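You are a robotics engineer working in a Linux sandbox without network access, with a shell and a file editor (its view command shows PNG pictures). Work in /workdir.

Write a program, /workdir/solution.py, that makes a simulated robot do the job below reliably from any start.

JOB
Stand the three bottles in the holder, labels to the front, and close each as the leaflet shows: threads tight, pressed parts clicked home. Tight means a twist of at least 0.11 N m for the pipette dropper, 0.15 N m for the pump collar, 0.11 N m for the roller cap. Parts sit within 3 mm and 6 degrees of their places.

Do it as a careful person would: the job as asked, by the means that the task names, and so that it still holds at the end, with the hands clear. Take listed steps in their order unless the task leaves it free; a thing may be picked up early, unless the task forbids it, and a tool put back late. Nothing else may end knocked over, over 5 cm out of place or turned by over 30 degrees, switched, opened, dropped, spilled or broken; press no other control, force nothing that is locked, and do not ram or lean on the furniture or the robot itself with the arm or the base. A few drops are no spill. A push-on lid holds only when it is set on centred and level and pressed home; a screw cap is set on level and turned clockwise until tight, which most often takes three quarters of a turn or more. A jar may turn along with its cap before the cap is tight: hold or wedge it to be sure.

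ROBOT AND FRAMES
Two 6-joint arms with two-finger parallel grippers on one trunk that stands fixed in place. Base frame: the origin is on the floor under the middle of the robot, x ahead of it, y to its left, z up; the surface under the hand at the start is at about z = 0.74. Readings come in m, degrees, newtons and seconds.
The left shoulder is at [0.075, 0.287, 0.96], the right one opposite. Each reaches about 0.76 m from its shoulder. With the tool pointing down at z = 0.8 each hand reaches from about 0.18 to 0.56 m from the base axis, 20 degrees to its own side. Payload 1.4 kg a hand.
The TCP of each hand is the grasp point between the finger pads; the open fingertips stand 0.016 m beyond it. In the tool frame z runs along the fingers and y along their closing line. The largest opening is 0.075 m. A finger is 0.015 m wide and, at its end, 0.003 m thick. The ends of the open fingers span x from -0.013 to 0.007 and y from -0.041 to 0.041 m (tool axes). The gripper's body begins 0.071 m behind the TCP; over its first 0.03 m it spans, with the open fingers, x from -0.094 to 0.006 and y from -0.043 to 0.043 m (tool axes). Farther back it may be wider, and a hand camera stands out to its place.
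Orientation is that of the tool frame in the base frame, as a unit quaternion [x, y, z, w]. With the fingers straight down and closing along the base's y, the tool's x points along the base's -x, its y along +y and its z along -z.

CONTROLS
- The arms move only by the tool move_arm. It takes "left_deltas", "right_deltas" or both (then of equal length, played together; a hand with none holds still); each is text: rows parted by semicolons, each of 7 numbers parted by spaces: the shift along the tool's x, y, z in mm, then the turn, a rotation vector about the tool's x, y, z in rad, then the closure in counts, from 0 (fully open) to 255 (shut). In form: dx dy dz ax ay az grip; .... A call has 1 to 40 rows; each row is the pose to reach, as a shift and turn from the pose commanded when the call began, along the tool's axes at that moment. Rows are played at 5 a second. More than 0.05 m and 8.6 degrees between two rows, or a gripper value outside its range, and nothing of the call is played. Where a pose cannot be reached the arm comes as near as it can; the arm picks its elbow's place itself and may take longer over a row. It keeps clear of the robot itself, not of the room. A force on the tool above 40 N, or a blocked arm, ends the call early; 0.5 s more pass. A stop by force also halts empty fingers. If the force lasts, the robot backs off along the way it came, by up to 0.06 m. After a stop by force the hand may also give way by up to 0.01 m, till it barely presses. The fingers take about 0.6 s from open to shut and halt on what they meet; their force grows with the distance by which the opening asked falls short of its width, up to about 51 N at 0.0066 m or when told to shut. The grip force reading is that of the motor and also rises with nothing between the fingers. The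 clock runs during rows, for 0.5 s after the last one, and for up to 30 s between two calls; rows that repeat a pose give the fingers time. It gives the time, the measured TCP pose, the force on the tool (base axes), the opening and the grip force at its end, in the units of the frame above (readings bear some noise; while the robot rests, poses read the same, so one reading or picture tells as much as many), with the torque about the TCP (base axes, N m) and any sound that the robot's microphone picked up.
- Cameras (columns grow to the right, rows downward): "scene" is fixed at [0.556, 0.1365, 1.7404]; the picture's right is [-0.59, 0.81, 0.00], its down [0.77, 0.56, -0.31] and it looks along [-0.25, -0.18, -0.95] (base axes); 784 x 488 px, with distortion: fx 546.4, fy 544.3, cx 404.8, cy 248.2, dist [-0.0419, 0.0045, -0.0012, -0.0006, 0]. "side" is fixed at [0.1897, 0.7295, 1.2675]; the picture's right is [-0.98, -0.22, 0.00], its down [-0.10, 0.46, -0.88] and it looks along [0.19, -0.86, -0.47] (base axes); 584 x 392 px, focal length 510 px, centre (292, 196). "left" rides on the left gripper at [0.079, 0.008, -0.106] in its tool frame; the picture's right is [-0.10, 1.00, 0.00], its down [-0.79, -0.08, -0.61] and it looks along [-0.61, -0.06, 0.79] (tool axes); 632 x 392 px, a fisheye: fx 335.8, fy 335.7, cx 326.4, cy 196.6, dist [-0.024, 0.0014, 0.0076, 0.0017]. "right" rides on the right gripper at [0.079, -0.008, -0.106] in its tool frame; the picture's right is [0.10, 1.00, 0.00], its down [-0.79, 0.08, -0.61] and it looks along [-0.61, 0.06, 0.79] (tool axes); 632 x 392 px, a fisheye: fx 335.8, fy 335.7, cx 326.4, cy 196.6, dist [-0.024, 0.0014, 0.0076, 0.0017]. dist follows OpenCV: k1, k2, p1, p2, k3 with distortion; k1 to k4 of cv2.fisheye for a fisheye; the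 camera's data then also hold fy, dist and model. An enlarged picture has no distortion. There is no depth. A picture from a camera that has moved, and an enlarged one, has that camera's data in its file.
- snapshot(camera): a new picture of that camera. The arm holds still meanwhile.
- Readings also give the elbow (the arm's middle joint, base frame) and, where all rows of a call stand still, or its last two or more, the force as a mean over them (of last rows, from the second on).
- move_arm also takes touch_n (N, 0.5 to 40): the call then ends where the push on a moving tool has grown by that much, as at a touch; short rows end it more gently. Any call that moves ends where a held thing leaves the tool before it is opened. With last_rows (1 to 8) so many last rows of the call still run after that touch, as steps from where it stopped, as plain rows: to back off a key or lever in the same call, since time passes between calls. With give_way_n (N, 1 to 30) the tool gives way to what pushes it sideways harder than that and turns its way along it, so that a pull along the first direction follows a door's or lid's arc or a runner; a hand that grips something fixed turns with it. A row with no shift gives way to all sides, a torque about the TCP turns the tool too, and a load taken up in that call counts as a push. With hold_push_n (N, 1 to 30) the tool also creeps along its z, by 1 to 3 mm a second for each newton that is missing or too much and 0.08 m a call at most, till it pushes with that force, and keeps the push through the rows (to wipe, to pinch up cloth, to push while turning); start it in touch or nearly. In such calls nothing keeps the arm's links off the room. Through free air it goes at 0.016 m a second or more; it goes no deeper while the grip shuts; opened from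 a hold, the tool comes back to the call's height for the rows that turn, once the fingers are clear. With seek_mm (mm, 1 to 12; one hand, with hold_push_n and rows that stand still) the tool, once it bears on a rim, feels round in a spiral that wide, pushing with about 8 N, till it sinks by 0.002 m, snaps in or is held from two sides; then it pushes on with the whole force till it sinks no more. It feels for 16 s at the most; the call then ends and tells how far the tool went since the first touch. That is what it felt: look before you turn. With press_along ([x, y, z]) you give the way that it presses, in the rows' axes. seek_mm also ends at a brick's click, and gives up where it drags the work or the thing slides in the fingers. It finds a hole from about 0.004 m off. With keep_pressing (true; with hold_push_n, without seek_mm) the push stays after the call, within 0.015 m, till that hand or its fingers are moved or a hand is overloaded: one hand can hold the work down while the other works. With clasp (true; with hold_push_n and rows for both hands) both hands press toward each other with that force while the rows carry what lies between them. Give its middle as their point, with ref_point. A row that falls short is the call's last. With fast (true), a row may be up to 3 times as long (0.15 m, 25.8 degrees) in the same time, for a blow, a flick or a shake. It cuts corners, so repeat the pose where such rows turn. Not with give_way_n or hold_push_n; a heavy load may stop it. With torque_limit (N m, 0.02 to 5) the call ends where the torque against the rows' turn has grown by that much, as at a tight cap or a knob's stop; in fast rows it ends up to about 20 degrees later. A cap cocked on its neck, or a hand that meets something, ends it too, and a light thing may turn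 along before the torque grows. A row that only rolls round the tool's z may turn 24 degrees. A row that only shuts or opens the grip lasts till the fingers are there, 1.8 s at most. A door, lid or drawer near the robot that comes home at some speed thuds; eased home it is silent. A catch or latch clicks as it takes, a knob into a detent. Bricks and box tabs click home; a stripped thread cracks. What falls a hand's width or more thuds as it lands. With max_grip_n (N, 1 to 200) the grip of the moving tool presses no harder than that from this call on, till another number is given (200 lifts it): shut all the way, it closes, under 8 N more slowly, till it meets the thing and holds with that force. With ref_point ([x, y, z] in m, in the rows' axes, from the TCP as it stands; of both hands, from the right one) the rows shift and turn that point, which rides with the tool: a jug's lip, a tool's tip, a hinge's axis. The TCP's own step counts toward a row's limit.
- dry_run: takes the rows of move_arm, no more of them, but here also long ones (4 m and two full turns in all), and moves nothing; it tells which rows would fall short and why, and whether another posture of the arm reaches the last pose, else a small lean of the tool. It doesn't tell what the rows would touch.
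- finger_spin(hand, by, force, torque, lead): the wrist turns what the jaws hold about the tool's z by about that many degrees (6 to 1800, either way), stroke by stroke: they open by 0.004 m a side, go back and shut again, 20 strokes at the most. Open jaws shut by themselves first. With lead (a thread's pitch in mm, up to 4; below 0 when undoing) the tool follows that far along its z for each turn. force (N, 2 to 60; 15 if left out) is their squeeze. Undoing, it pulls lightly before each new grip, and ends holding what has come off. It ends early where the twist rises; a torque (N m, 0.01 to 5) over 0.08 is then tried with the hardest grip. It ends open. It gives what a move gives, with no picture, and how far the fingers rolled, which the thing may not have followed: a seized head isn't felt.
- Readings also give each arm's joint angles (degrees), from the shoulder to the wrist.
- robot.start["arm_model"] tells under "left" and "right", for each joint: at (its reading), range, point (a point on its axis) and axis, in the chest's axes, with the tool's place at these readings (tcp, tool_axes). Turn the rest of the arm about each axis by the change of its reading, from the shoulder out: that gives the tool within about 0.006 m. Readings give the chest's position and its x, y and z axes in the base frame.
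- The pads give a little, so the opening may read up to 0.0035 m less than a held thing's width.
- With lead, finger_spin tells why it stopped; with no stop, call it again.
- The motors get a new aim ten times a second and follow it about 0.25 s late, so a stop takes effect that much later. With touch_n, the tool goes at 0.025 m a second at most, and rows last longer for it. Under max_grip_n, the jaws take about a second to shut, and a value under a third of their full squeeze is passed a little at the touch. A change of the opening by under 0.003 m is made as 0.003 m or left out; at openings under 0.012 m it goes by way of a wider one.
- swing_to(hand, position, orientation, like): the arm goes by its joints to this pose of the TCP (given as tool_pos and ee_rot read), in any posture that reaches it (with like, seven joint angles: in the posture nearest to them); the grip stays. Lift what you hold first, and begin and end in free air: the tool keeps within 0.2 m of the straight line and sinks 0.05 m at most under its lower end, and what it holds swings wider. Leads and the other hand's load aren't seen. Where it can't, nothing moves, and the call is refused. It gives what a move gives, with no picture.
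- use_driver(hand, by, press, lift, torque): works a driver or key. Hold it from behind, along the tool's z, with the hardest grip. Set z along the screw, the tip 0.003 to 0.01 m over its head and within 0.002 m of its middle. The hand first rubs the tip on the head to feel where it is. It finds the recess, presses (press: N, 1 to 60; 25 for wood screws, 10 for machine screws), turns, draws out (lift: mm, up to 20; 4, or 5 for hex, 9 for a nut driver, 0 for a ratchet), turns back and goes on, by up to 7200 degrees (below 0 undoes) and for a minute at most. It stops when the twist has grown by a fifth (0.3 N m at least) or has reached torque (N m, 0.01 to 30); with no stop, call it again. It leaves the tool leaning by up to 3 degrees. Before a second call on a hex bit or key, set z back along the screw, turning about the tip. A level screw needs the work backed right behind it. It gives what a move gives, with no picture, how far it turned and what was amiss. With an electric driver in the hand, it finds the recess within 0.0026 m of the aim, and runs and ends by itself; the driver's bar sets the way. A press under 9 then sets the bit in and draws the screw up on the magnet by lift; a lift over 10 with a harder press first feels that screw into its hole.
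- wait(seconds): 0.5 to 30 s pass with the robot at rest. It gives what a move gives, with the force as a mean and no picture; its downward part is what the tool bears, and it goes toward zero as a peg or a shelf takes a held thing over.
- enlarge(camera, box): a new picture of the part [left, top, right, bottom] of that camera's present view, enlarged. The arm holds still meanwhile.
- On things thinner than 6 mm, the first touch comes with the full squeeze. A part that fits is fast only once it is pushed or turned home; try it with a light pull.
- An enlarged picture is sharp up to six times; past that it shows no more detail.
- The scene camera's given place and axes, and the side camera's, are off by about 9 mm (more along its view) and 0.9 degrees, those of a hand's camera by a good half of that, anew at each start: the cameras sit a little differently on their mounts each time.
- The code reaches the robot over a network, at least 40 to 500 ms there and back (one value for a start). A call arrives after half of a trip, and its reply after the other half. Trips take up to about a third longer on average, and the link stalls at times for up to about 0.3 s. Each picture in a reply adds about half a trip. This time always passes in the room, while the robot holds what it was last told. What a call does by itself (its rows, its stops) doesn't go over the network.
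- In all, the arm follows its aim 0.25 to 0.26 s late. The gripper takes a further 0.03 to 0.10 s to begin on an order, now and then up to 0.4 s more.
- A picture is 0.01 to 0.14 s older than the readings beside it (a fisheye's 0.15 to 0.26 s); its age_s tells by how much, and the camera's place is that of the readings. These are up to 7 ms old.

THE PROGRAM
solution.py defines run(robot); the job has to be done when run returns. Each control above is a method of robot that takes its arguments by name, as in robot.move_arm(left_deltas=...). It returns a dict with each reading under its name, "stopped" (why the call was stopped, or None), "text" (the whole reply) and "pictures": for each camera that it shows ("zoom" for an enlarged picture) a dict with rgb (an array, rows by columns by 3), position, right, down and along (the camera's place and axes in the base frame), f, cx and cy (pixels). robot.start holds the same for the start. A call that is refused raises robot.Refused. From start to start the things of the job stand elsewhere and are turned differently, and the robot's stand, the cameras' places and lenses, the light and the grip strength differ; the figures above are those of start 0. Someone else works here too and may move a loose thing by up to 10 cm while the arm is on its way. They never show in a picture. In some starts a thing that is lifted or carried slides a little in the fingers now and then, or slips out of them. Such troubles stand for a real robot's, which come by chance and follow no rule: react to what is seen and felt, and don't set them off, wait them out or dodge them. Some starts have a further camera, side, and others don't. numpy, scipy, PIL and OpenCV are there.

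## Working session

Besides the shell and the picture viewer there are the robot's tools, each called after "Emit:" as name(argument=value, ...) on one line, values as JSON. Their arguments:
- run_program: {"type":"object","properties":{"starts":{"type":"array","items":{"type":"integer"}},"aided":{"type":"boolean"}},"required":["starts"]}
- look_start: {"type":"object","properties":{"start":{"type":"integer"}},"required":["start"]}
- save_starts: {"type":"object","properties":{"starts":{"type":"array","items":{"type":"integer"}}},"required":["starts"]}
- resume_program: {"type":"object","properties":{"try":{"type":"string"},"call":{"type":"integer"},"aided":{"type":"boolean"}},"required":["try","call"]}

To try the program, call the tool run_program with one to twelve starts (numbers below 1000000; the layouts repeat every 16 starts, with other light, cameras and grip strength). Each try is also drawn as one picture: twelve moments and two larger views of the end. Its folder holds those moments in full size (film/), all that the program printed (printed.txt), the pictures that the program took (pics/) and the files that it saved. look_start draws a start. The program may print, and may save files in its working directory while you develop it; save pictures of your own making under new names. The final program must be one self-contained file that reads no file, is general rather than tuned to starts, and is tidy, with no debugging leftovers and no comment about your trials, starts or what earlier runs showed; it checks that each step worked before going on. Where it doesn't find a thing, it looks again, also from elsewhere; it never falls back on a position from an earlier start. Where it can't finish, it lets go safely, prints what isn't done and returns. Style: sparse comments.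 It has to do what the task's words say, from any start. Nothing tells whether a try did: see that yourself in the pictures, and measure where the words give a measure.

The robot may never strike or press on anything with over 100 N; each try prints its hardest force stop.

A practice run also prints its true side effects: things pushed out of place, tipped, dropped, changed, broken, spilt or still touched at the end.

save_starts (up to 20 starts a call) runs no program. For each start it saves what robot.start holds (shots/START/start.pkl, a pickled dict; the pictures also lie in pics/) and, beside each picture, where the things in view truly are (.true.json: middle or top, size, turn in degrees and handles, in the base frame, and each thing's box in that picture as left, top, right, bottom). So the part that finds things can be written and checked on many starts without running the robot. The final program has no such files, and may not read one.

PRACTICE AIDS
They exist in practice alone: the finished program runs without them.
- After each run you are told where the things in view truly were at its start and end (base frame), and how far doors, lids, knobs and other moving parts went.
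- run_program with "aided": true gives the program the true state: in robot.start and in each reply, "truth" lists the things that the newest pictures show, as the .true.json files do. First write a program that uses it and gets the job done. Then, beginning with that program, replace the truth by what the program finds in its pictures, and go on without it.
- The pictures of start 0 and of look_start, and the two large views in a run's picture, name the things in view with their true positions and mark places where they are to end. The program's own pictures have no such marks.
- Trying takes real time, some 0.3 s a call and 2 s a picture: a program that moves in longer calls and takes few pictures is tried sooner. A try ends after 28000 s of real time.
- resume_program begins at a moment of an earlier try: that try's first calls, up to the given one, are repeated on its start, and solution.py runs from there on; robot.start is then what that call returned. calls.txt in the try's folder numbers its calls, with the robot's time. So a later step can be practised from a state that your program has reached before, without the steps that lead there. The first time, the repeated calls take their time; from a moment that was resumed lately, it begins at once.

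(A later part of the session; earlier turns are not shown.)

```bash
cd /workdir && wc -l src/*.py && cat src/h_cell.py
```

```text
   185 src/a_base.py
   183 src/b_shapes.py
   192 src/c_vision.py
   178 src/d_belief.py
   197 src/e_things.py
   175 src/f_arm.py
   247 src/g_plan.py
   147 src/h_cell.py
   375 src/i_find.py
   354 src/j_hands.py
   162 src/k_job.py
  2395 total
# ---------------------------------------------------------------- the cell

class Cell:
    """The robot and what is known of the things before it."""

    def __init__(self, robot):
        self.robot = robot
        self.belief = Belief()
        self.arms = [Arm(self, side, robot.start) for side in ("left", "right")]
        self.things = {name: Thing(self.belief, name) for name in SHAPES}
        self.seats = {name: seat_of(self.things, name) for name in HOLDS}
        self.holder = self.things["holder"]
        self.clicked = False

    def call(self, name, **arguments):
        try:
            reply = getattr(self.robot, name)(**arguments)
        except self.robot.Refused as refusal:
            raise Failed("%s was refused: %s" % (name, refusal))
        if reply.get("clock") is not None:
            for arm in self.arms:
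                arm.note(reply)
        heard = reply["text"].partition("heard")[2]
        self.clicked |= "snap" in heard or "click" in heard
        return reply

    def known(self):
        return [thing for thing in self.things.values() if thing.known]

    def trays(self):
        return [thing for thing in self.known() if "tray" in thing.name]

    def room(self, *without):
        return Room(self.things.values(), without)

    def in_tray(self, point, margin=0.0):
        return any((np.abs(apply(inv(t.pose()), point)[:2]) < TRAY_HALF - margin).all() for t in self.trays())

    def spots(self, part, own):
        """Roomy places to put a part down at, in the trays and on the table between them, those near its seat first."""
        room, seat = self.room(*[part] * own), self.seats[part.name].pose()[:3, 3]
        others = cKDTree(room.points[:, :2])
        spots = [np.r_[part.centre()[:2], part.bottom()]] if own and part.loose() else []
        grids = [(apply(tray.pose(), [[x, y, 0] for x in range(-48, 49, 16) for y in range(-72, 73, 16)]), 42, 3)
                 for tray in self.trays()]
        table = np.array([[x, y, TABLE] for x in range(280, 660, 15) for y in range(-540, 541, 15)])
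        table = [p for p in table[others.query(table[:, :2])[0] > 30] if room.within(p) > 20 and not self.in_tray(p)]
        for grid, ample, count in grids + [(np.array(table), 70, 5)] * bool(table):
            worth = np.minimum(others.query(grid[:, :2])[0], ample) - np.linalg.norm(grid - seat, axis=1) / 30
            for _ in range(count):
                spots += [grid[worth.argmax()]] * int(np.isfinite(worth.max()))
                worth[np.linalg.norm(grid - spots[-1], axis=1) < ample + 3] = -np.inf
        return spots

    # Seeing

    def blockers(self, arm, but=None):
        back = inv(arm.camera.pose())
        things = [(t.solid, back @ t.pose()) for t in self.known() if t is not but]
        return things + [(Fingers(arm.width, 0.6), inv(arm.camera.local))]

    def sight(self, view, arm, thing, slips=()):
        return Sighting(view, arm.camera, thing, thing.solid, self.blockers(arm, thing), slips)

    def slip(self, arm, thing):
        """How a thing may have moved unseen."""
        if thing is arm.held:
            in_hand = np.diag(np.array([4, 0.3, 4, 2 * DEG, 9 * DEG, 2 * DEG]) ** 2)
            return about(thing.local, np.array([0, 0, TIP - 3]), in_hand) + doubt(0, 0, 0, 7)
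        if thing.name in FIXTURES:
            return doubt(1, 0, 0, 0.5) if thing is self.holder else doubt(3, 0, 0, 1.5)
        if thing.loose():
            cov = doubt(4, 1.5, 5, 8)
        else:
            cov = doubt(0.4, 0, 0.4, 1) if thing.home else doubt(0.5, 2.5, 1.5, 1)
        return about(thing.pose(), thing.centre(), cov)

    def see(self, view, arm, thing, least=0.45):
        best = self.sight(view, arm, thing)
        slip = self.slip(arm, thing)
        if thing is arm.held:
            ways = [[(thing, slip)], [(thing, 4 * slip + about(thing.local, np.array([0, 0, TIP]), doubt(0.5, 0, 6, 0)))]]
        else:
            ways = [[(thing, slip), (arm.joints, Joints.JOLT)]]
        for slips in ways:
            if best.support < least + 0.15 or best.surprise > 3.5:
                moved = self.sight(view, arm, thing, slips)
                if moved.support > best.support + (0.08 if best.surprise < 3.5 else -0.02):
                    best = moved
        if best.support >= least:
            best.learn()
        else: dbg('  NOT SEEN', thing.name, *getattr(best, 'note', ())[2:])  #D
        return best.support >= least

    def look(self, arm, point, span, *things):
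        view = arm.picture(point, span)
        return [self.see(view, arm, thing) for thing in things]

    def look_at_fingers(self, arm):
        if not arm.knows_fingers:
            view = arm.picture(apply(arm.tool.pose(), [0, 0, -15]), 200)
            sighting = Sighting(view, arm.camera, arm.tool, Fingers(arm.width))
            arm.knows_fingers = sighting.support > 0.6
            if arm.knows_fingers:
                sighting.learn()

    # Going about

    def hand_points(self, arm, q):
        T = arm.tool_at(q)
        held = [apply(T @ arm.held.local, arm.held.hull)] if arm.held else []
        return np.vstack([hand_corners(T, arm.opening).reshape(-1, 3), *held])

    def lifted(self, arm, q, level, straight=True):
        """The posture raised until all of the hand is above the level: straight up where the arm reaches."""
        rise = level - self.hand_points(arm, q)[:, 2].min()
        higher = arm.solve(raised(arm.tool_at(q), rise)) if straight and rise > 0 else None
        if higher is not None and arm.chain.room(higher) > 0:
            return higher
        for _ in range(60):
            if self.hand_points(arm, q)[:, 2].min() >= level:
                break
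            q = q - DEG * SHOULDER_ONLY
        return q

    def off_leaflet(self, arm, q, room):
        gap = room.leaflet_gap(self.hand_points(arm, q))
        nearer = arm.solve(shifted(arm.tool_at(q), [gap, 0, 0])) if gap < 0 else None
        return q if nearer is None or arm.chain.room(nearer) < 0 else nearer

    def travel(self, arm, goal, opening=None):
        """Goes up, across above all things, and down to the goal."""
        room = self.room()
        level = max([t.top() for t in self.known() if t is not arm.held] + [TABLE + 87]) + 14
        start, end = self.lifted(arm, arm.q, level), self.lifted(arm, goal, level)
        across = [self.off_leaflet(arm, self.lifted(arm, q, level - 2, False), room) for q in arm.steps(start, end, 34)]
        up, down = arm.steps(arm.q, start, 24), arm.steps(end, goal, 20)
        aims = arm.led(up + across + down + [goal])
        arm.play(aims, [arm.opening] * len(up) + [opening or arm.opening] * (len(aims) - len(up)))

    def park(self, arm):
        q = np.array([np.sign(arm.chain.base[1]) * 32, 0, 8, -98, 0, 0]) * DEG
        if np.abs(arm.q - q).max() > 4 * DEG:
            self.travel(arm, q)

    def make_way(self, arm):
        self.park(self.arms[arm is self.arms[0]])
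```

```bash
cd /workdir && cat src/j_hands.py
```

```text
# ---------------------------------------------------------------- handling

def check(cell, arm, part, span=1.0, *others):
    """Looks at a part that has to be there."""
    if not cell.look(arm, part.centre(), span * part.span, *others, part)[-1]:
        if part is not arm.held:
            part.lose()
        raise Failed("the %s isn't where it should be" % part.name)


def close_in(cell, grasp, slack=2.3):
    """Brings the open fingers round the part."""
    arm, part, hold = grasp.arm, grasp.part, grasp.hold
    seen = True
    for attempt in range(14):
        pad, leeway = apply(inv(grasp.tool()), grasp.pad()), 1 + 0.07 * attempt
        miss = apply(inv(arm.tool.pose()), grasp.pad()) - pad
        level = abs((apply(arm.tool.pose(), pad) - grasp.pad())[2]) < hold.play * leeway
        dbg(' close in', miss, (apply(arm.tool.pose(), pad) - grasp.pad())[2], 'seen' * bool(seen))  #D
        there = level and np.abs(miss[:2]).max() < slack * leeway
        if there and seen:
            return
        if not there:
            if norm(miss) > 8:
                arm.follow(arm.line(grasp.tool(), 10))
                if (arm.tool.place() - grasp.tool()[:3, 3])[2] > 9 + 3 * (attempt == 0):
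                    raise Failed("the fingers come down on something beside the %s" % part.name)
            arm.settle(arm.nudged(pad, grasp.pad(), WRIST_AND_SHOULDER), WRIST if level else WRIST_AND_SHOULDER)
        seen = there or norm(miss) > 8
        if seen:
            check(cell, arm, part)
    raise Failed("the fingers don't get round the %s" % grasp.part.name)


def grip(grasp):
    arm, hold = grasp.arm, grasp.hold
    aim = arm.aim_for(arm.q)
    for _ in range(3):
        before, rows = arm.width, 2 + max(1, int((arm.width - hold.width) / 5))
        arm.play([aim] * rows, [0] * rows, max_grip_n=hold.squeeze)
        dbg(' gripped', arm.width, 'from', before, 'rows', rows, 'force', arm.squeeze)  #D
        if arm.width < hold.width + 0.5 or arm.width > before - 1:
            break
    if not hold.width - 4.5 < arm.width < grasp.width() + 2.5:
        raise Failed("the fingers missed the %s" % grasp.part.name)


def let_go(arm, opening):
    arm.play([arm.aim_for(arm.q)] * 3, [arm.opening, opening, opening])


def roomy(room, T, opening):
    """The tool's pose, shifted level by as little as gives the hand some room."""
    poses = [shifted(T, [x, y, 0]) for x in range(-12, 13, 6) for y in range(-12, 13, 6)]
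    return max(poses, key=lambda P: min(9, room.clearance(P, opening)[0]) - 0.1 * norm(P - T))


def reach_for(cell, grasp):
    """Takes the hand over the part, as wide open as there is room for, and goes down once it is in line."""
    arm, part, room = grasp.arm, grasp.part, cell.room(grasp.part)
    play, opening = max((min(room.clearance(grasp.tool(), grasp.width() + extra)[0] + 2, extra / 2),
                         grasp.width() + extra) for extra in (9, 13, 19, 25))

    def hover():
        return cell.lifted(arm, arm.reach(grasp.tool()), part.top() + 14)

    cell.make_way(arm)
    cell.travel(arm, arm.reach(roomy(room, arm.tool_at(hover()), opening)), opening)
    for attempt in range(5):
        check(cell, arm, part, 1.5)
        goal = arm.tool_at(hover())[:3, 3]
        miss = norm((arm.tool.place() - goal)[:2])
        dbg(' hover', arm.tool.place() - goal, 'opening', opening, 'play', play)  #D
        if miss < max(1.5, play - 3) + attempt / 2:
            break
        if miss > 4:
            arm.follow(arm.steps(arm.q, hover(), 8))
        if play < 8 or miss <= 4:
            arm.settle(arm.nudged(np.zeros(3), goal, WRIST_AND_SHOULDER), WRIST)
    close_in(cell, grasp)


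def take_hold(cell, grasp):
    arm, part, height = grasp.arm, grasp.part, grasp.hold.height + 3 * (not grasp.hold.side)
    part.setbacks.append(grasp)
    reach_for(cell, grasp)
    grip(grasp)
    part.setbacks.pop()
    part.attach(arm.tool)
    arm.grasp = grasp
    if grasp.hold.side:
        part.rename_axes(rot_z(bearing(np.cos(grasp.spin) * part.local[1, :3]) - np.pi / 2))
        part.forget_label()
    part.loosen(about(np.eye(4), [0, 0, height], doubt(1.0, 0.5, 2 + 1.5 * grasp.hold.side, 2)))
    _, H, _ = cell.belief.relative(arm.tool, part)
    across = (part.local[:3, :3] @ adjoint(pose([0, 0, -height]))[:3] @ H)[1:2]
    cell.belief.assume(across, -apply(part.local, [0, 0, height])[1:2], [0.3])


def pick(cell, grasp):
    arm, part, lift = grasp.arm, grasp.part, lift_for(grasp.part)
    take_hold(cell, grasp)
    arm.follow(arm.line(raised(arm.tool.pose(), lift), 10))
    check(cell, arm, part)


def carry_to(cell, arm, T):
    """Takes the held part to a pose and tells whether it is seen there; it may slide on the way."""
    part = arm.held
    cell.travel(arm, arm.reach(T @ inv(part.local)))
    part.loosen(cell.slip(arm, part) / 60)
    return cell.look(arm, part.centre(), part.span, part)[0]


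def landing(arm, seat):
    """Where the held part would meet its base if only the shoulder moved, seen from the mouth."""
    lip = apply(arm.held.local, [0, 0, seat.lip])
    way = apply(arm.tool_at(arm.nudged(lip, seat.mouth(), [1])) - arm.tool_at(arm.q), lip)
    return apply(arm.tool.pose(), lip) + way - seat.mouth()


def line_up(cell, arm, seat, turn, aim):
    """Holds the part over its seat so that the shoulder alone can swing it in, to a point beside the mouth's middle."""
    part, joints = arm.held, ALL_BUT_ENDS if arm.grasp.hold.side else WRIST
    gap = max(14, seat.clear - seat.entry + 8)
    per_mm = SHOULDER_ONLY / norm((part.place() - arm.chain.base)[:2])
    blind, square = 0, False
    for attempt in range(6):
        if not square:
            arm.follow(arm.line(arm.tool_at(arm.reach(seat.pose(seat.entry, turn) @ inv(part.local)) - gap * per_mm), 8))
        lacking = seat.entry + gap - seat.offset(part)[2]
        if lacking > 7 and joints == WRIST:
            arm.follow(arm.steps(arm.q, arm.q - (lacking + 3) * per_mm, 5))
        q = arm.nudged(apply(part.local, [0, 0, seat.lip]), seat.mouth() + aim, sorted({1, *joints}))
        arm.settle(q - gap * per_mm, joints)
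        blind = 0 if look_at_mouth(cell, arm, seat) else blind + 1
        dbg(' line up', landing(arm, seat)[:2], 'aim', aim[:2], 'gap', seat.offset(part)[2] - seat.entry, 'tilt', rotvec(inv(seat.pose(0, turn)) @ part.pose()) / DEG, TRUTH(part.name), TRUTH(seat.base.name))  #D
        if blind > 1 or (attempt and seat.offset(part)[2] < seat.entry - 2):
            raise Failed("the %s can't be lined up over its seat" % part.name)
        askew, leeway = rotvec(inv(seat.pose(0, turn)) @ part.pose()), 1 + 0.35 * attempt
        square = norm(askew[:2]) < 4.5 * DEG * leeway and abs(askew[2]) * seat.keyed < 1.4 * DEG * leeway
        if square and not blind and norm(landing(arm, seat) - aim) < seat.play * leeway:
            break


def look_at_mouth(cell, arm, seat):
    part = arm.held
    below = [seat.base] + [thing for thing in cell.known() if thing.parent is seat.base and seat.base is not cell.holder]
    *bases, seen = cell.look(arm, (seat.mouth() + part.centre()) / 2, 1.3 * part.span, *below, part)
    return seen and any(bases)


def swing_in(arm, seat, depth):
    """Lowers the part by the shoulder while friction holds the other joints."""
    held = arm.aim_for(arm.q)
    lip = apply(arm.held.local, [0, 0, seat.lip])
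    fall = arm.nudged(lip, seat.mouth() - depth * UP, [1])[1] - arm.q[1]
    ramp = np.linspace(LEAD[1], LEAD[1] + 0.2 * DEG + fall, 4 + int(abs(fall) / (0.8 * DEG)))
    arm.play([held + SHOULDER_ONLY * x for x in (*ramp, ramp[-1])])
    dbg(' swung in', seat.offset(arm.held), 'entry', seat.entry, arm.force, 'lag', (arm.aim - arm.q) / DEG)  #D


def rub(arm):
    """Rocks the wrist all ways while the part bears lightly on a bevel, so that it slides off it into the mouth."""
    middle = arm.aim_for(arm.q, 2) + SHOULDER_ONLY * LEAD[1]
    sizes = [3.0, 4.0, *np.linspace(4.5, 2, 9), 0, 0]
    arm.play([middle + size * FRICTION * [0, 0, 0, np.cos(2.6 * i), np.sin(2.6 * i), 0] for i, size in enumerate(sizes)],
             fast=True)
    arm.joints.forget(1.0, np.array([0, 1, 1, 0, 0, 1]))


def likeliest_mouth(misses):
    """Where the mouth is, from where it is seen, given the places at which the part came down on the rim."""
    grid = np.array([[x, y, 0] for x in np.linspace(-3, 3, 31) for y in np.linspace(-3, 3, 31)])
    chance = np.exp(-0.5 * (grid ** 2).sum(1) / 0.9 ** 2)
    for miss in misses:
        chance *= 1 - 0.85 * np.exp(-0.5 * ((grid - miss)[:, :2] ** 2).sum(1) / 0.7 ** 2)
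    return grid[chance.argmax()]


def choose_turn(cell, arm, seat, last=None):
    """The best turn of the held part about its axis at the seat, and the height at which it is let go."""
    turns = seat_turns(seat, arm.grasp.hold)
    costs, rises = seating_costs(arm, cell.room(arm.held), seat, arm.grasp.hold, arm.held.local, turns)
    if last:
        costs += 2 * np.abs(wrap(turns - last[0]))
    dbg(' turn', turns[costs.argmin()] / DEG, 'cost', costs.min(), 'rise', rises[costs.argmin()])  #D
    if not (last or np.isfinite(costs.min())):
        raise Failed("the %s can't go to its seat the way it is held" % arm.held.name)
    return (turns[costs.argmin()], rises[costs.argmin()]) if np.isfinite(costs.min()) else last


def set_in(cell, arm, seat):
    """Gets the held part into its seat. Where it lands on the rim, that tells how far off it is."""
    part, way = arm.held, choose_turn(cell, arm, seat)
    if not carry_to(cell, arm, seat.pose(seat.clear + 22, way[0])):
        raise Failed("the %s isn't seen in the fingers" % part.name)
    if not cell.look(arm, seat.mouth(), 170, cell.holder, *[seat.base] * (seat.base is not cell.holder))[-1]:
        raise Failed("the %s isn't where it was" % seat.base.name)
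    MARK('over ' + part.name)  #D
    cell.clicked, misses, swerve = False, [], np.zeros(3)
    for _ in range(8):
        turn, rise = way = choose_turn(cell, arm, seat, way)
        line_up(cell, arm, seat, turn, likeliest_mouth(misses) - swerve)
        expected = landing(arm, seat)
        swing_in(arm, seat, min(max(7, seat.entry - seat.caught + 4), seat.entry - rise + 1))
        if seat.offset(part)[2] > seat.caught - 1 and not cell.clicked:
            rub(arm)
            dbg(' rubbed', seat.offset(part))  #D
        look_at_mouth(cell, arm, seat)
        dbg(' seen', seat.offset(part), TRUTH(part.name), TRUTH(seat.base.name))  #D
        if cell.clicked or (seat.offset(part)[2] < seat.caught and norm(seat.offset(part)[:2]) < 7):
            return sink(arm, seat, turn, max(rise, seat.rest))
        if seat.offset(part)[2] > seat.caught:
            seat.assume_height(part, seat.entry - 0.3, 0.6)
        landed = seat.pose()[:3, :3] @ (seat.offset(part) * [1, 1, 0])
        swerve += 0.5 * bool(misses) * (np.clip(landed - expected, -2, 2) - swerve)
        misses.append(landed)
        dbg(' resting', landed[:2], 'expected', expected[:2], 'size %.2f%%' % (100 * part.size.share))  #D
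    raise Failed("the %s doesn't go in" % part.name)


def sink(arm, seat, turn, rise):
    """Lowers the part along the seat's axis, a stretch at a time, until it is near a height."""
    part = arm.held
    while seat.offset(part)[2] > rise + 12:
        before = seat.offset(part)[2]
        arm.follow(arm.line(seat.pose(max(rise + 3, before - 20), turn) @ inv(part.local), 5))
        if seat.offset(part)[2] > before - 5:
            rub(arm)
        dbg(' sink', seat.offset(part), arm.force)  #D
        if seat.offset(part)[2] > before - 3:
            raise Failed("the %s sticks on its way in" % part.name)
    bear_down(arm, seat.offset(part)[2] - rise, 3.5 * (rise <= seat.rest), 2)
    if rise <= seat.rest and seat.offset(part)[2] > rise + 2.5:
        rub(arm)
    dbg(' down', seat.offset(part), arm.force, TRUTH(part.name), TRUTH(seat.base.name))  #D


def bear_down(arm, way, force, rows):
    """Goes straight down by some way and then pushes."""
    path = arm.line(raised(arm.tool.pose(), -max(way, 0.1)), 5)
    goal = path[-1]
    aims = arm.led(path) if way > 4 or not force else []
    arm.play(aims + [arm.aim_for(goal, force)] * rows)
    return goal


def press(cell, arm, seat):
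    """Gives the held part short pushes, each firmer than the last, until there is a click."""
    goal = bear_down(arm, seat.offset(arm.held)[2], 8, 2)
    with suppress(Failed):
        for force in (18, 25, 31, 37, 42, 47, 51):
            if cell.clicked:
                break
            arm.play([arm.aim_for(goal, f) for f in (14, force, force, 12, 6)], fast=True)
            dbg(' press', force, arm.force, arm.tool.place() - arm.tool_at(goal)[:3, 3], cell.clicked)  #D
        arm.play([arm.aim_for(goal)] * 2)
    arm.held.fastened = cell.clicked
    if seat.offset(arm.held)[2] > seat.entry:
        raise Failed("the %s came out again" % arm.held.name)


def release(cell, arm, parent):
    grasp, part = arm.grasp, arm.held
    part.attach(parent)
    arm.grasp = None
    let_go(arm, grasp.hold.opening)
    return part


def withdraw(cell, arm, part):
    arm.follow(arm.steps(arm.q, cell.lifted(arm, arm.q, part.top() + 10), 10))
    if in_sight(arm, part):
        check(cell, arm, part, 1.3, *[part.parent] * isinstance(part.parent, Thing))
    dbg(' left', part.name, part.local[:3, 3], rotvec(part.local) / DEG, TRUTH(part.name))  #D


def in_sight(arm, part):
    x, y, z = apply(inv(arm.camera.pose()), part.centre())
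    return abs(y) < 0.62 * z and abs(x) < 1.2 * z


def leave_in(cell, arm, seat):
    side = arm.grasp.hold.side
    part = release(cell, arm, seat.base)
    if side:
        part.put(seat.base, seat.local @ pose([0, 0, seat.rest], rot_z(bearing(part.local[:3, 0]))), doubt(0.7, 2.5, 1.5, 2))
    part.loosen(doubt(0.5, 1.0, 1.0, 1.0))
    withdraw(cell, arm, part)


def put_down(cell, arm, T, anyhow=False):
    """Puts the held part down at a pose on a tray or the table."""
    part = arm.held
    carry_to(cell, arm, raised(T, 25))
    floor = TRAY_FLOOR if cell.in_tray(T[:3, 3]) else TABLE
    T = raised(T, floor - apply(T, part.hull)[:, 2].min())
    arm.follow(arm.line(raised(T, 6) @ inv(part.local), 8))
    bear_down(arm, part.place()[2] - T[2, 3] + 1, 3, 3)
    dbg(' put down', part.bottom() - floor, arm.force, TRUTH(part.name))  #D
    if part.bottom() > floor + 9 and not anyhow:
        raise Failed("something keeps the %s from going down" % part.name)
    release(cell, arm, cell.belief.room)
    if stands(T):
        part.local = pose([*part.place()[:2], part.bottom()], rot_z(bearing(part.local[:3, 0])))
    part.loosen(cell.slip(arm, part) / 4)
    withdraw(cell, arm, part)


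def turn_by(arm, part, angle):
    """Turns the gripped closure clockwise along its thread with a light push, and reads the twist that this takes."""
    start, axis = arm.tool.pose(), part.place()
    angles = np.linspace(0, angle, int(abs(angle) / (13 * DEG)) + 2)[1:]
    path = [arm.reach(raised(turned(start, -a * UP, axis), -a * THREAD)) for a in angles]
    aims = arm.led(path, 3)
    arm.play(aims + aims[-1:], fast=True)
    dbg('  turn %.0f' % (rotvec(arm.tool.pose() @ inv(start))[2] / DEG), 'dz %.1f' % (arm.tool.place()[2] - start[2, 3]), arm.force, arm.torque, arm.width, TRUTH(part.name))  #D
    return arm.torque[2]


def stroke(arm, part, sweep, far, twists):
    """Turns the closure until it is well past tight or the sweep is used up, in small steps once the twist rises."""
    done, tight = 0.0, SCREWED[part.name]
    while done < sweep - DEG and not part.fastened:
        rising = len(twists) > 1 and twists[-1] - min(twists) > 0.09
        angle = 8 * DEG if rising else min(sweep - done, sweep if far else sweep / (int(sweep / (55 * DEG)) + 1))
        twists.append(turn_by(arm, part, angle))
        done += angle
        excess = np.array(twists[-8:]) - min(twists) - tight
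        part.fastened = excess[-1] > 0.1 or (excess > 0).sum() >= 4
    return done


def screw(cell, part, seat):
    """Screws a closure down stroke by stroke. The grip is so light that it slips before the thread can strip."""
    grasp, sweep = plan_strokes(cell, part, np.pi)
    arm, twists, bias = grasp.arm, [WRIST_FRICTION], np.zeros(6)
    reach_for(cell, grasp)
    for _ in range(int(7 * np.pi / sweep)):
        grip(grasp)
        done = stroke(arm, part, sweep, seat.offset(part)[2] > 1.3 + sweep * THREAD, twists)
        let_go(arm, grasp.hold.opening)
        part.local = raised(part.local, -min(done * THREAD, max(0, seat.offset(part)[2])))
        part.loosen(doubt(0.3, 0.7, 0.7, 0))
        if part.fastened:
            break
        path = [arm.reach(grasp.tool(-a)) for a in np.linspace(done, 0, int(done / (20 * DEG)) + 2)[1:]]
        arm.play([aim + bias for aim in arm.led(path + path[-1:] * 2)], fast=True)
        bias -= 0.7 * (arm.q - path[-1])
        check(cell, arm, part, 1.3, part.parent)
        dbg(' height', seat.offset(part), TRUTH(part.name))  #D
        close_in(cell, grasp, 4.0)
    withdraw(cell, arm, part)
```

```bash
cd /workdir && cat src/k_job.py src/g_plan.py
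```

```text
# ---------------------------------------------------------------- the job

def advance(cell, part):
    """Does the next step that the part needs."""
    seat = cell.seats[part.name]
    look_for_missed(cell)
    if part.name in CLOSURES and not part.known and part.last_seen is None:
        uncover(cell, part)
    for thing in (cell.holder, seat.base, part):
        find(cell, thing)
    if stands(part.pose()):
        find_label(cell, part)
    if not seat.has(part):
        grasp, spot = plan_leg(cell, part)
        pick(cell, grasp)
        MARK('held ' + grasp.part.name)  #D
        if spot is not None:
            return put_down(cell, grasp.arm, spot)
        set_in(cell, grasp.arm, seat)
        if part.name in PRESSED and not grasp.hold.side:
            press(cell, grasp.arm, seat)
        leave_in(cell, grasp.arm, seat)
    elif part.name in SCREWED:
        screw(cell, part, seat)
    else:
        grasp, _ = plan_strokes(cell, part, 0)
        cell.clicked = False
        take_hold(cell, grasp)
        if part.name in PRESSED:
            press(cell, grasp.arm, seat)
        else:
            bear_down(grasp.arm, seat.offset(part)[2], 6, 3)
        leave_in(cell, grasp.arm, seat)
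    if part.name in BOTTLES and seat.has(part):
        if len(part.faces) == 1:
            part.forget_label()
        find_label(cell, part)
    part.home = is_home(cell, part)
    if part.home:
        seat.assume_height(part, 0, 0.2)


def uncover(cell, part):
    """A part that hasn't shown yet may be under one that lies on its side; that one is set aside."""
    for other in cell.known():
        if other.loose() and not stands(other.pose()):
            part.last_seen = np.r_[other.centre()[:2], TABLE]
            cost, grasp, spot = plan_carry(cell, other, aside=True)
            if np.isfinite(cost):
                pick(cell, grasp)
                return put_down(cell, grasp.arm, spot)


def is_home(cell, part):
    seat = cell.seats[part.name]
    needs_fastening = part.name in PRESSED or part.name in SCREWED
    return part.known and seat.has(part) and seat.offset(part)[2] < 3 and (part.fastened or not needs_fastening)


def recover(cell):
    """After a step that failed: puts down what a hand still holds, opens it and draws it up."""
    cell.call("wait", seconds=0.5)
    for arm in cell.arms:
        part = arm.held
        if part and arm.grasp.hold.width - 6 < arm.width < arm.grasp.width() + 4:
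            seat = cell.seats[part.name]
            if norm(seat.offset(part)[:2]) < 4 and seat.offset(part)[2] < max(seat.caught, seat.entry - 2):
                leave_in(cell, arm, seat)
            elif not (part.name == "pump" and stands(part.pose()) and hang_in_rack(cell, arm)):
                put_down(cell, arm, safe_spot(cell, arm), anyhow=True)
        elif part:
            arm.grasp = None
            part.lose()
        if arm.opening < arm.width + 1:
            let_go(arm, min(WIDEST, max(arm.width + 13, 30)))
        arm.follow(arm.steps(arm.q, cell.lifted(arm, arm.q, TABLE + 140), 12))


def hang_in_rack(cell, arm):
    """The pump can't stand on its tube."""
    seat = Seat(cell.things["rack"], ON_RACK["pump"][0][:3, 3], *CLOSURES["pump"][2:])
    with suppress(Failed):
        set_in(cell, arm, seat)
        leave_in(cell, arm, seat)
    return not arm.held


def safe_spot(cell, arm):
    part, hold = arm.held, arm.grasp.hold
    room, options = cell.room(part), []
    for spot in cell.spots(part, False) + [np.r_[part.centre()[:2] - [90, 0], TABLE]]:
        for turn in SPINS[free_turns(room, part, hold, spot)][::2]:
            T = rested(part, hold, spot, turn)
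            options.append((posture_cost(arm, room, T @ inv(part.local), hold.opening, 25), T))
    if not options:
        raise Failed("there is no room to put the %s down" % part.name)
    return min(options, key=lambda option: option[0])[1]


def attempt(cell, step, *arguments):
    """Runs a step; if it fails, gets the hands free and returns the trouble."""
    try:
        step(cell, *arguments)
    except Failed as trouble:
        dbg('TROUBLE', trouble)  #D
        for _ in range(3):
            with suppress(Failed):
                recover(cell)
                break
        return trouble


def comes_after(name):
    """The parts that have to be home before this one goes on."""
    if name in BOTTLES:
        return []
    bottle, order = CLOSURES[name][0], list(CLOSURES)
    return [bottle] + [other for other in order[:order.index(name)] if CLOSURES[other][0] == bottle]


def work(cell, patience, troubles):
    """Keeps doing the next step of the first part that isn't home and can go on. One that is stuck waits a step."""
    stuck = []
    while True:
        ready = [name for name in patience if patience[name] > 0 and not cell.things[name].home
                 and all(cell.things[other].home for other in comes_after(name))]
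        if not ready:
            return
        name = min(ready, key=stuck.count)
        MARK(name)  #D
        trouble = attempt(cell, advance, cell.things[name])
        patience[name] -= np.inf if isinstance(trouble, Lost) else 2 if trouble else 1
        stuck = stuck + [name] * isinstance(trouble, Stuck) if trouble else []
        if trouble:
            troubles[name] = trouble


def inspect(cell):
    """Looks once more at the bottles and what tops them, from a second side where the first leaves a doubt."""
    tops = {bottle: cell.things[name] for name, (bottle, *_) in CLOSURES.items() if cell.things[name].home}
    unsure = list(tops.values())
    for turn, arm in ((turn, arm) for turn in (0, 0.8, -0.8) for arm in cell.arms):
        if unsure and lookout(cell, arm, raised(cell.holder.pose(), 70)[:3, 3], turn, 260, 28 * DEG):
            cell.look(arm, cell.holder.place(), 260, cell.holder)
            unsure = [part for part in unsure if not (
                all(cell.look(arm, part.centre(), part.span + 60, part.parent, part)) and is_home(cell, part))]
    for part in unsure:
        part.lose()


def run(robot):
    cell = Cell(robot)
    patience, troubles = dict.fromkeys([*BOTTLES, *CLOSURES], 18), {}
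    attempt(cell, survey)
    work(cell, patience, troubles)
    attempt(cell, inspect)
    work(cell, patience, troubles)
    for arm in cell.arms:
        attempt(cell, Cell.park, arm)
    for name in patience:
        if not cell.things[name].home:
            print("Not done: the %s (%s)." % (name, troubles.get(name, "it didn't get home")))
# ---------------------------------------------------------------- planning

SPINS = np.arange(36) * 10 * DEG
LEANS = np.array([-36, -30, -24, -17, -9, 0, 8, 15, 22, 28, 34, 40, 46]) * DEG
BANKS = np.array([0, -16, 16, -30, 30]) * DEG

# The hand as boxes (x from, x to, y from, y to, z from, z to), with y to either side; a finger's y counts from its pad.
FINGER_BOXES = np.array([[-9, 6, 0, 3.5, 11, TIP], [-14, 6, 0, 4.5, 6, 11], [-23, 6, 0, 6.5, -4, 6],
                         [-32, 6, 0, 9, -14, -4], [-48, 7, 0, 16, -30, -14], [-70, 8, 0, 26, -55, -30]], float)
BODY_BOXES = np.array([[-100, 12, 0, 62, -135, -52], [-92, 4, 0, 48, -240, -135],
                       [60, 112, 0, 30, -142, -90], [0, 70, 0, 22, -150, -105]], float)
CORNERS = np.array([[x, y, z] for x in (0, 1) for y in (2, 3) for z in (4, 5)])


def hand_boxes(opening):
    return np.vstack([FINGER_BOXES + np.array([0, 0, 1, 1, 0, 0]) * opening / 2, BODY_BOXES])


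def hand_corners(T, opening):
    corners = hand_boxes(opening)[:, CORNERS]
    return apply(T, np.concatenate([corners, corners * [1, -1, 1]], 1))


class Room:
    """What a hand has to keep clear of: the things, the table, and the leaflet that leans back behind the things."""

    def __init__(self, things, without=()):
        resting = [t for t in things if t.known and not isinstance(t.parent.parent, Joints)]
        self.points = np.vstack([t.points() for t in resting if t not in without] + [np.zeros((1, 3))])
        self.tree = cKDTree(self.points)
        self.backs = np.array([[*t.centre()[:2], apply(t.pose(), t.hull)[:, 0].max()] for t in resting] + [[0, 0, 0]])
        self.least_back = min([back for t, back in zip(resting, self.backs[:, 2]) if t.name in FIXTURES] + [700])
        corners = [apply(t.pose(), t.hull)[:, :2] for t in resting if t.name in FIXTURES] or [np.eye(3, 2)]
        self.fence = cv2.convexHull(np.vstack(corners).astype(np.float32))

    def within(self, point):
        """How far a point lies inside the piece of table that holder and trays span; beyond it other things may stand."""
        return cv2.pointPolygonTest(self.fence, (float(point[0]), float(point[1])), True)

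    def leaflet_gap(self, P):
        near = np.linalg.norm(self.backs[:, :2] - P[0, :2], axis=1) < 150
        foot = self.backs[near, 2].max(initial=self.least_back) + 25
        return (foot + 0.36 * (P[:, 2] - TABLE) - P[:, 0]).min()

    def blinds(self, arm, T):
        """Whether something would stand between the hand's camera and its fingers."""
        line = np.linspace(arm.mount[:3, 3], [0, 0, TIP - 6], 22)[:-3]
        return self.tree.query(apply(T, line))[0].min() < 5

    def clearance(self, T, opening):
        """The least gap round the hand, and the height of its body over the table."""
        boxes, corners = hand_boxes(opening), hand_corners(T, opening)
        P = apply(inv(T), self.points[self.points[:, 2] > corners[..., 2].min() - 9])
        P[:, 1] = np.abs(P[:, 1])
        P = P[(P[:, 1] < 72) & (np.abs(P[:, 0] - 6) < 116) & (P[:, 2] < 26), None]
        outside = np.maximum(boxes[:, ::2] - P, P - boxes[:, 1::2])
        gaps = np.linalg.norm(np.maximum(outside, 0), axis=2) + np.minimum(outside.max(2), 0)
        tips, body = corners[:4, :, 2].min() - TABLE, corners[4:, :, 2].min() - TABLE
        return min(gaps.min(initial=20), tips + 2, body - 9, self.leaflet_gap(corners.reshape(-1, 3))), body


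class Grasp:
    """An arm's hold on a part, with the hand's spin about the upright, its lean and its bank."""

    def __init__(self, arm, part, hold, spin, lean, bank=0.0):
        self.arm, self.part, self.hold, self.spin, self.lean, self.bank = arm, part, hold, spin, lean, bank

    def tool(self, turn=0.0):
        return self.hold.tool(self.part.pose(), self.spin + turn, self.lean, self.bank)

    def pad(self):
        return self.hold.pad(self.part.pose())

    def width(self):
        """A square bottle is wider when it is taken with a bank."""
        return self.hold.width + 22 * abs(self.bank) * (self.part.name in BOTTLES)


def trunk_gap(T):
    """How far the gripper's housing stays from the stand that carries the shoulders."""
    x, y, z = hand_corners(T, 0)[len(FINGER_BOXES):].reshape(-1, 3).T
    return np.sqrt((x - 44) ** 2 + np.maximum(np.abs(y) - 403, 0) ** 2 + np.maximum(z - 815, 0) ** 2).min() - 130


def strain(arm, T):
    """What it costs the arm to take a pose; without end if it can't."""
    q = arm.solve(T)
    room = -1 if q is None else arm.chain.room(q) / DEG
    gap = trunk_gap(T) if room >= 0.5 and T[0, 3] < 420 else np.inf
    if room < 0.5 or gap < 0:
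        return np.inf
    near_end = 0.1 * max(0, 13 - room) + 6 * max(0, 3.5 - room) + 0.01 * max(0, 25 - gap) ** 2
    stretch = np.interp(q[2] / DEG, [-62, -44, -30], [3.5, 0.5, 0])
    return near_end + stretch + 0.25 * q[5] ** 2 + 0.3 * q[4] ** 2


def posture_cost(arm, room, T, opening, lift):
    cost = strain(arm, T)
    if np.isfinite(cost):
        cost = max(cost, strain(arm, raised(T, lift)))
    if np.isfinite(cost):
        gap, body = room.clearance(T, opening)
        cost += np.inf if gap < -3 else 0.06 * max(0, 9 - gap) ** 2 + 8 * max(0, 1.5 - gap)
        cost += 0.0008 * max(0, 60 - body) ** 2
    return cost


def lean_cost(lean):
    return ((lean - 12 * DEG) / (17 * DEG)) ** 2


def spin_costs(arm, room, T, hold, lean, lift, spins=SPINS):
    return np.array([posture_cost(arm, room, hold.tool(T, spin, lean), hold.opening, lift) for spin in spins])


def seating_costs(arm, room, seat, hold, in_hand, turns):
    """What it costs to bring a part to its seat at each turn about its axis, and at what height it is let go.
    Held from the side, it may go in part way only."""
    highest = max(seat.rest, seat.entry - np.clip(0.6 * seat.entry, 4, 26))
    rises = np.linspace(seat.rest, highest, 2 + int((highest - seat.rest) / 15)) if hold.side else np.zeros(1)
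    costs = np.array([[posture_cost(arm, room, seat.pose(rise, turn) @ inv(in_hand), hold.opening, seat.clear + 22 - rise)
                       + 0.08 * rise for turn in turns] for rise in rises])
    return costs.min(0), rises[costs.argmin(0)]


def seat_turns(seat, hold):
    return SPINS if not seat.keyed else SPINS[::9] if hold.side else SPINS[:1]


def lift_for(part):
    return 14 + (max(0, part.parent.top() - part.bottom()) if isinstance(part.parent, Thing) else 0)


def rested(part, hold, spot, turn=0.0):
    """The part's pose when it is put down level, the way up that it is held, with its hold over the spot."""
    heading = bearing(part.pose()[:3, 2 if hold.side else 0]) + turn
    T = pose(R=rot_z(heading) @ rot([0, hold.side * np.pi / 2, 0]))
    return shifted(T, spot - [*hold.pad(T)[:2], apply(T, part.hull)[:, 2].min()])


def free_turns(room, part, hold, spot):
    return np.array([room.tree.query(apply(rested(part, hold, spot, a), part.skin[::5]))[0].min() > 9 for a in SPINS])


def taking_cost(room, grasp):
    """What it costs to take a part so. A lying part is taken with a bank where that is much easier."""
    arm, hold, part = grasp.arm, grasp.hold, grasp.part
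    options = []
    for bank in BANKS if hold.side else BANKS[:1]:
        grasp.bank = bank
        cost = posture_cost(arm, room, grasp.tool(), grasp.width() + 13, lift_for(part)) + 16 * abs(bank)
        options.append((cost + 5 * (np.isfinite(cost) and room.blinds(arm, grasp.tool())), bank))
    cost, grasp.bank = min(options)
    return cost + 2.5 * sum(g.arm is arm and g.hold is hold and abs(g.lean - grasp.lean) < 0.1 for g in part.setbacks)


def standing_costs(arm, room, hold, in_hand, spots):
    """The least cost of standing a bottle on its foot from a side hold, and its pose there. It may be let go
    a little short of upright, and rocks the rest of the way."""
    best = np.inf, None
    spots = [spot for spot in spots if np.linalg.norm((room.points - spot)[:, :2], axis=1).min() > 30]
    for tilt in (0, 9 * DEG) if in_hand[2, 2] < -0.3 else ():
        leaning = pose(14 * tilt * UP, rot(tilt * unit(np.cross(UP, in_hand[2, :3]))))
        for T in (pose(spot, rot_z(turn)) @ leaning for spot in spots for turn in SPINS):
            tool = T @ inv(in_hand)
            cost = posture_cost(arm, room, tool, hold.opening, 25) + 9 * tilt
            if cost < best[0]:
                cost += np.clip(-room.within(apply(tool, [0, 0, -130])) / 15, 0, 6)
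                best = min(best, (cost, T), key=lambda option: option[0])
    return best


def plan_carry(cell, part, without=(), aside=False):
    """The cost, the grasp to take a part with, and where to put it down if it doesn't go straight to its seat."""
    room, seat, spots = cell.room(part, *without), cell.seats[part.name], cell.spots(part, not aside)
    T = part.pose() if stands(part.pose()) else unrolled(part.pose())
    ways = [(arm, hold, lean) for arm in cell.arms for hold in part.holds() for lean in LEANS if hold.side or lean > -0.2]
    here, there = np.full((2, len(ways), len(SPINS)), np.inf)
    fallen, grasps, stood = part.name in BOTTLES and not stands(T), {}, {}
    for i, (arm, hold, lean) in enumerate(ways):
        for s in np.arange(len(SPINS))[hold.spins]:
            grasps[i, s] = Grasp(arm, part, hold, SPINS[s], lean)
            here[i, s] = taking_cost(room, grasps[i, s])
            in_hand = inv(hold.tool(T, SPINS[s], lean)) @ T
            if fallen:
                there[i, s], stood[i, s] = standing_costs(arm, room, hold, in_hand, spots[not aside:])
            elif not (seat.base.home or seat.base is cell.holder):
                there[i, s] = 0
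            elif s == 0 or hold.side or seat.keyed:
                there[i, s] = seating_costs(arm, room, seat, hold, in_hand, seat_turns(seat, hold))[0].min()
            else:
                there[i, s] = there[i, 0]
        for costs in (here, there):
            costs[i] += (hold.cost + lean_cost(lean) * (0.3 if hold.side else 1)) / 2
    direct = here + there + (np.inf if aside and not fallen else 0)
    best = direct.min(), direct.argmin(), None
    dbg('PLAN direct', part.name, best[0], 'here', here.min(), 'there', there.min())  #D
    relay = best[0] > 4 + here.min() + there.min() and (part.name != "pump" or not stands(T))
    for spot in spots if relay else ():
        free = {hold: free_turns(room, part, hold, spot) for hold in part.holds()}
        middle = np.full(here.shape, np.inf)
        for i, (arm, hold, lean) in enumerate(ways):
            if free[hold].any() and np.isfinite(min(here[i].min(), there[i].min())):
                middle[i] = spin_costs(arm, room, rested(part, hold, spot), hold, lean, 14) + lean_cost(lean) / 2
        allowed = np.array([np.where(free[hold], 0, np.inf) for _, hold, _ in ways])
        for k in range(len(SPINS)):
            first, second = (ends + np.roll(middle, -k, 1) for ends in (here + allowed[:, k, None], there))
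            cost = first.min() + second.min() + 4 + 3 * (not cell.in_tray(spot))
            if cost < best[0]:
                best = cost, first.argmin(), (spot, SPINS[k])
    cost, (way, s), via = best[0], divmod(best[1], len(SPINS)), best[2]
    arm, hold, lean = ways[way]  #D
    dbg('PLAN', part.name, cost, arm.side, 'h', hold.height, 'lean', round(lean / DEG), 'spin', round(SPINS[s] / DEG), 'bank', round(grasps[way, s].bank / DEG), 'via', via and (via[0], round(via[1] / DEG)))  #D
    return cost, grasps[way, s], rested(part, ways[way][1], *via) if via else stood.get((way, s))


def plan_leg(cell, part):
    """The next carry on a part's way to its seat. That may be to set aside a neighbour that is in the way."""
    cost, *leg = plan_carry(cell, part)
    mine = cKDTree(part.points())
    for other in cell.things.values():
        gap = mine.query(other.points())[0].min() if other.loose() and other is not part else np.inf
        leans_on = gap < 3.5 and not stands(other.pose()) and other.centre()[2] > part.centre()[2]
        if leans_on or (gap < 20 and cost > 14 and plan_carry(cell, part, [other])[0] < cost - 10):
            price, *aside = plan_carry(cell, other, aside=True)
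            if price < cost + 25 * leans_on:
                return aside
    if not np.isfinite(cost):
        raise Stuck("no arm can take the %s to its place" % part.name)
    return leg


def plan_strokes(cell, part, most):
    """A grasp from above, and the sweep that turns the part farthest from there at little strain, up to most."""
    room, hold, best = cell.room(part), HOLDS[part.name][0], (np.inf,)
    for arm in cell.arms:
        for lean in LEANS[LEANS >= 0]:
            costs = np.full(len(SPINS), np.inf)
            costs[hold.spins] = spin_costs(arm, room, part.pose(), hold, lean, 30, SPINS[hold.spins])
            for n in range(4, 1 + round(most / SPINS[1])) if most else [0]:
                cost = np.max([np.roll(costs, k) for k in range(n + 1)], 0) + lean_cost(lean) + 40 / (n + 1)
                if cost.min() < best[0]:
                    best = cost.min(), Grasp(arm, part, hold, SPINS[cost.argmin()], lean), n * SPINS[1]
    if len(best) == 1:
        raise Failed("no arm can fasten the %s" % part.name)
    dbg('STROKES', part.name, best[0], best[1].arm.side, np.array([best[1].lean, best[1].spin, best[2]]) / DEG)  #D
    return best[1:]
```

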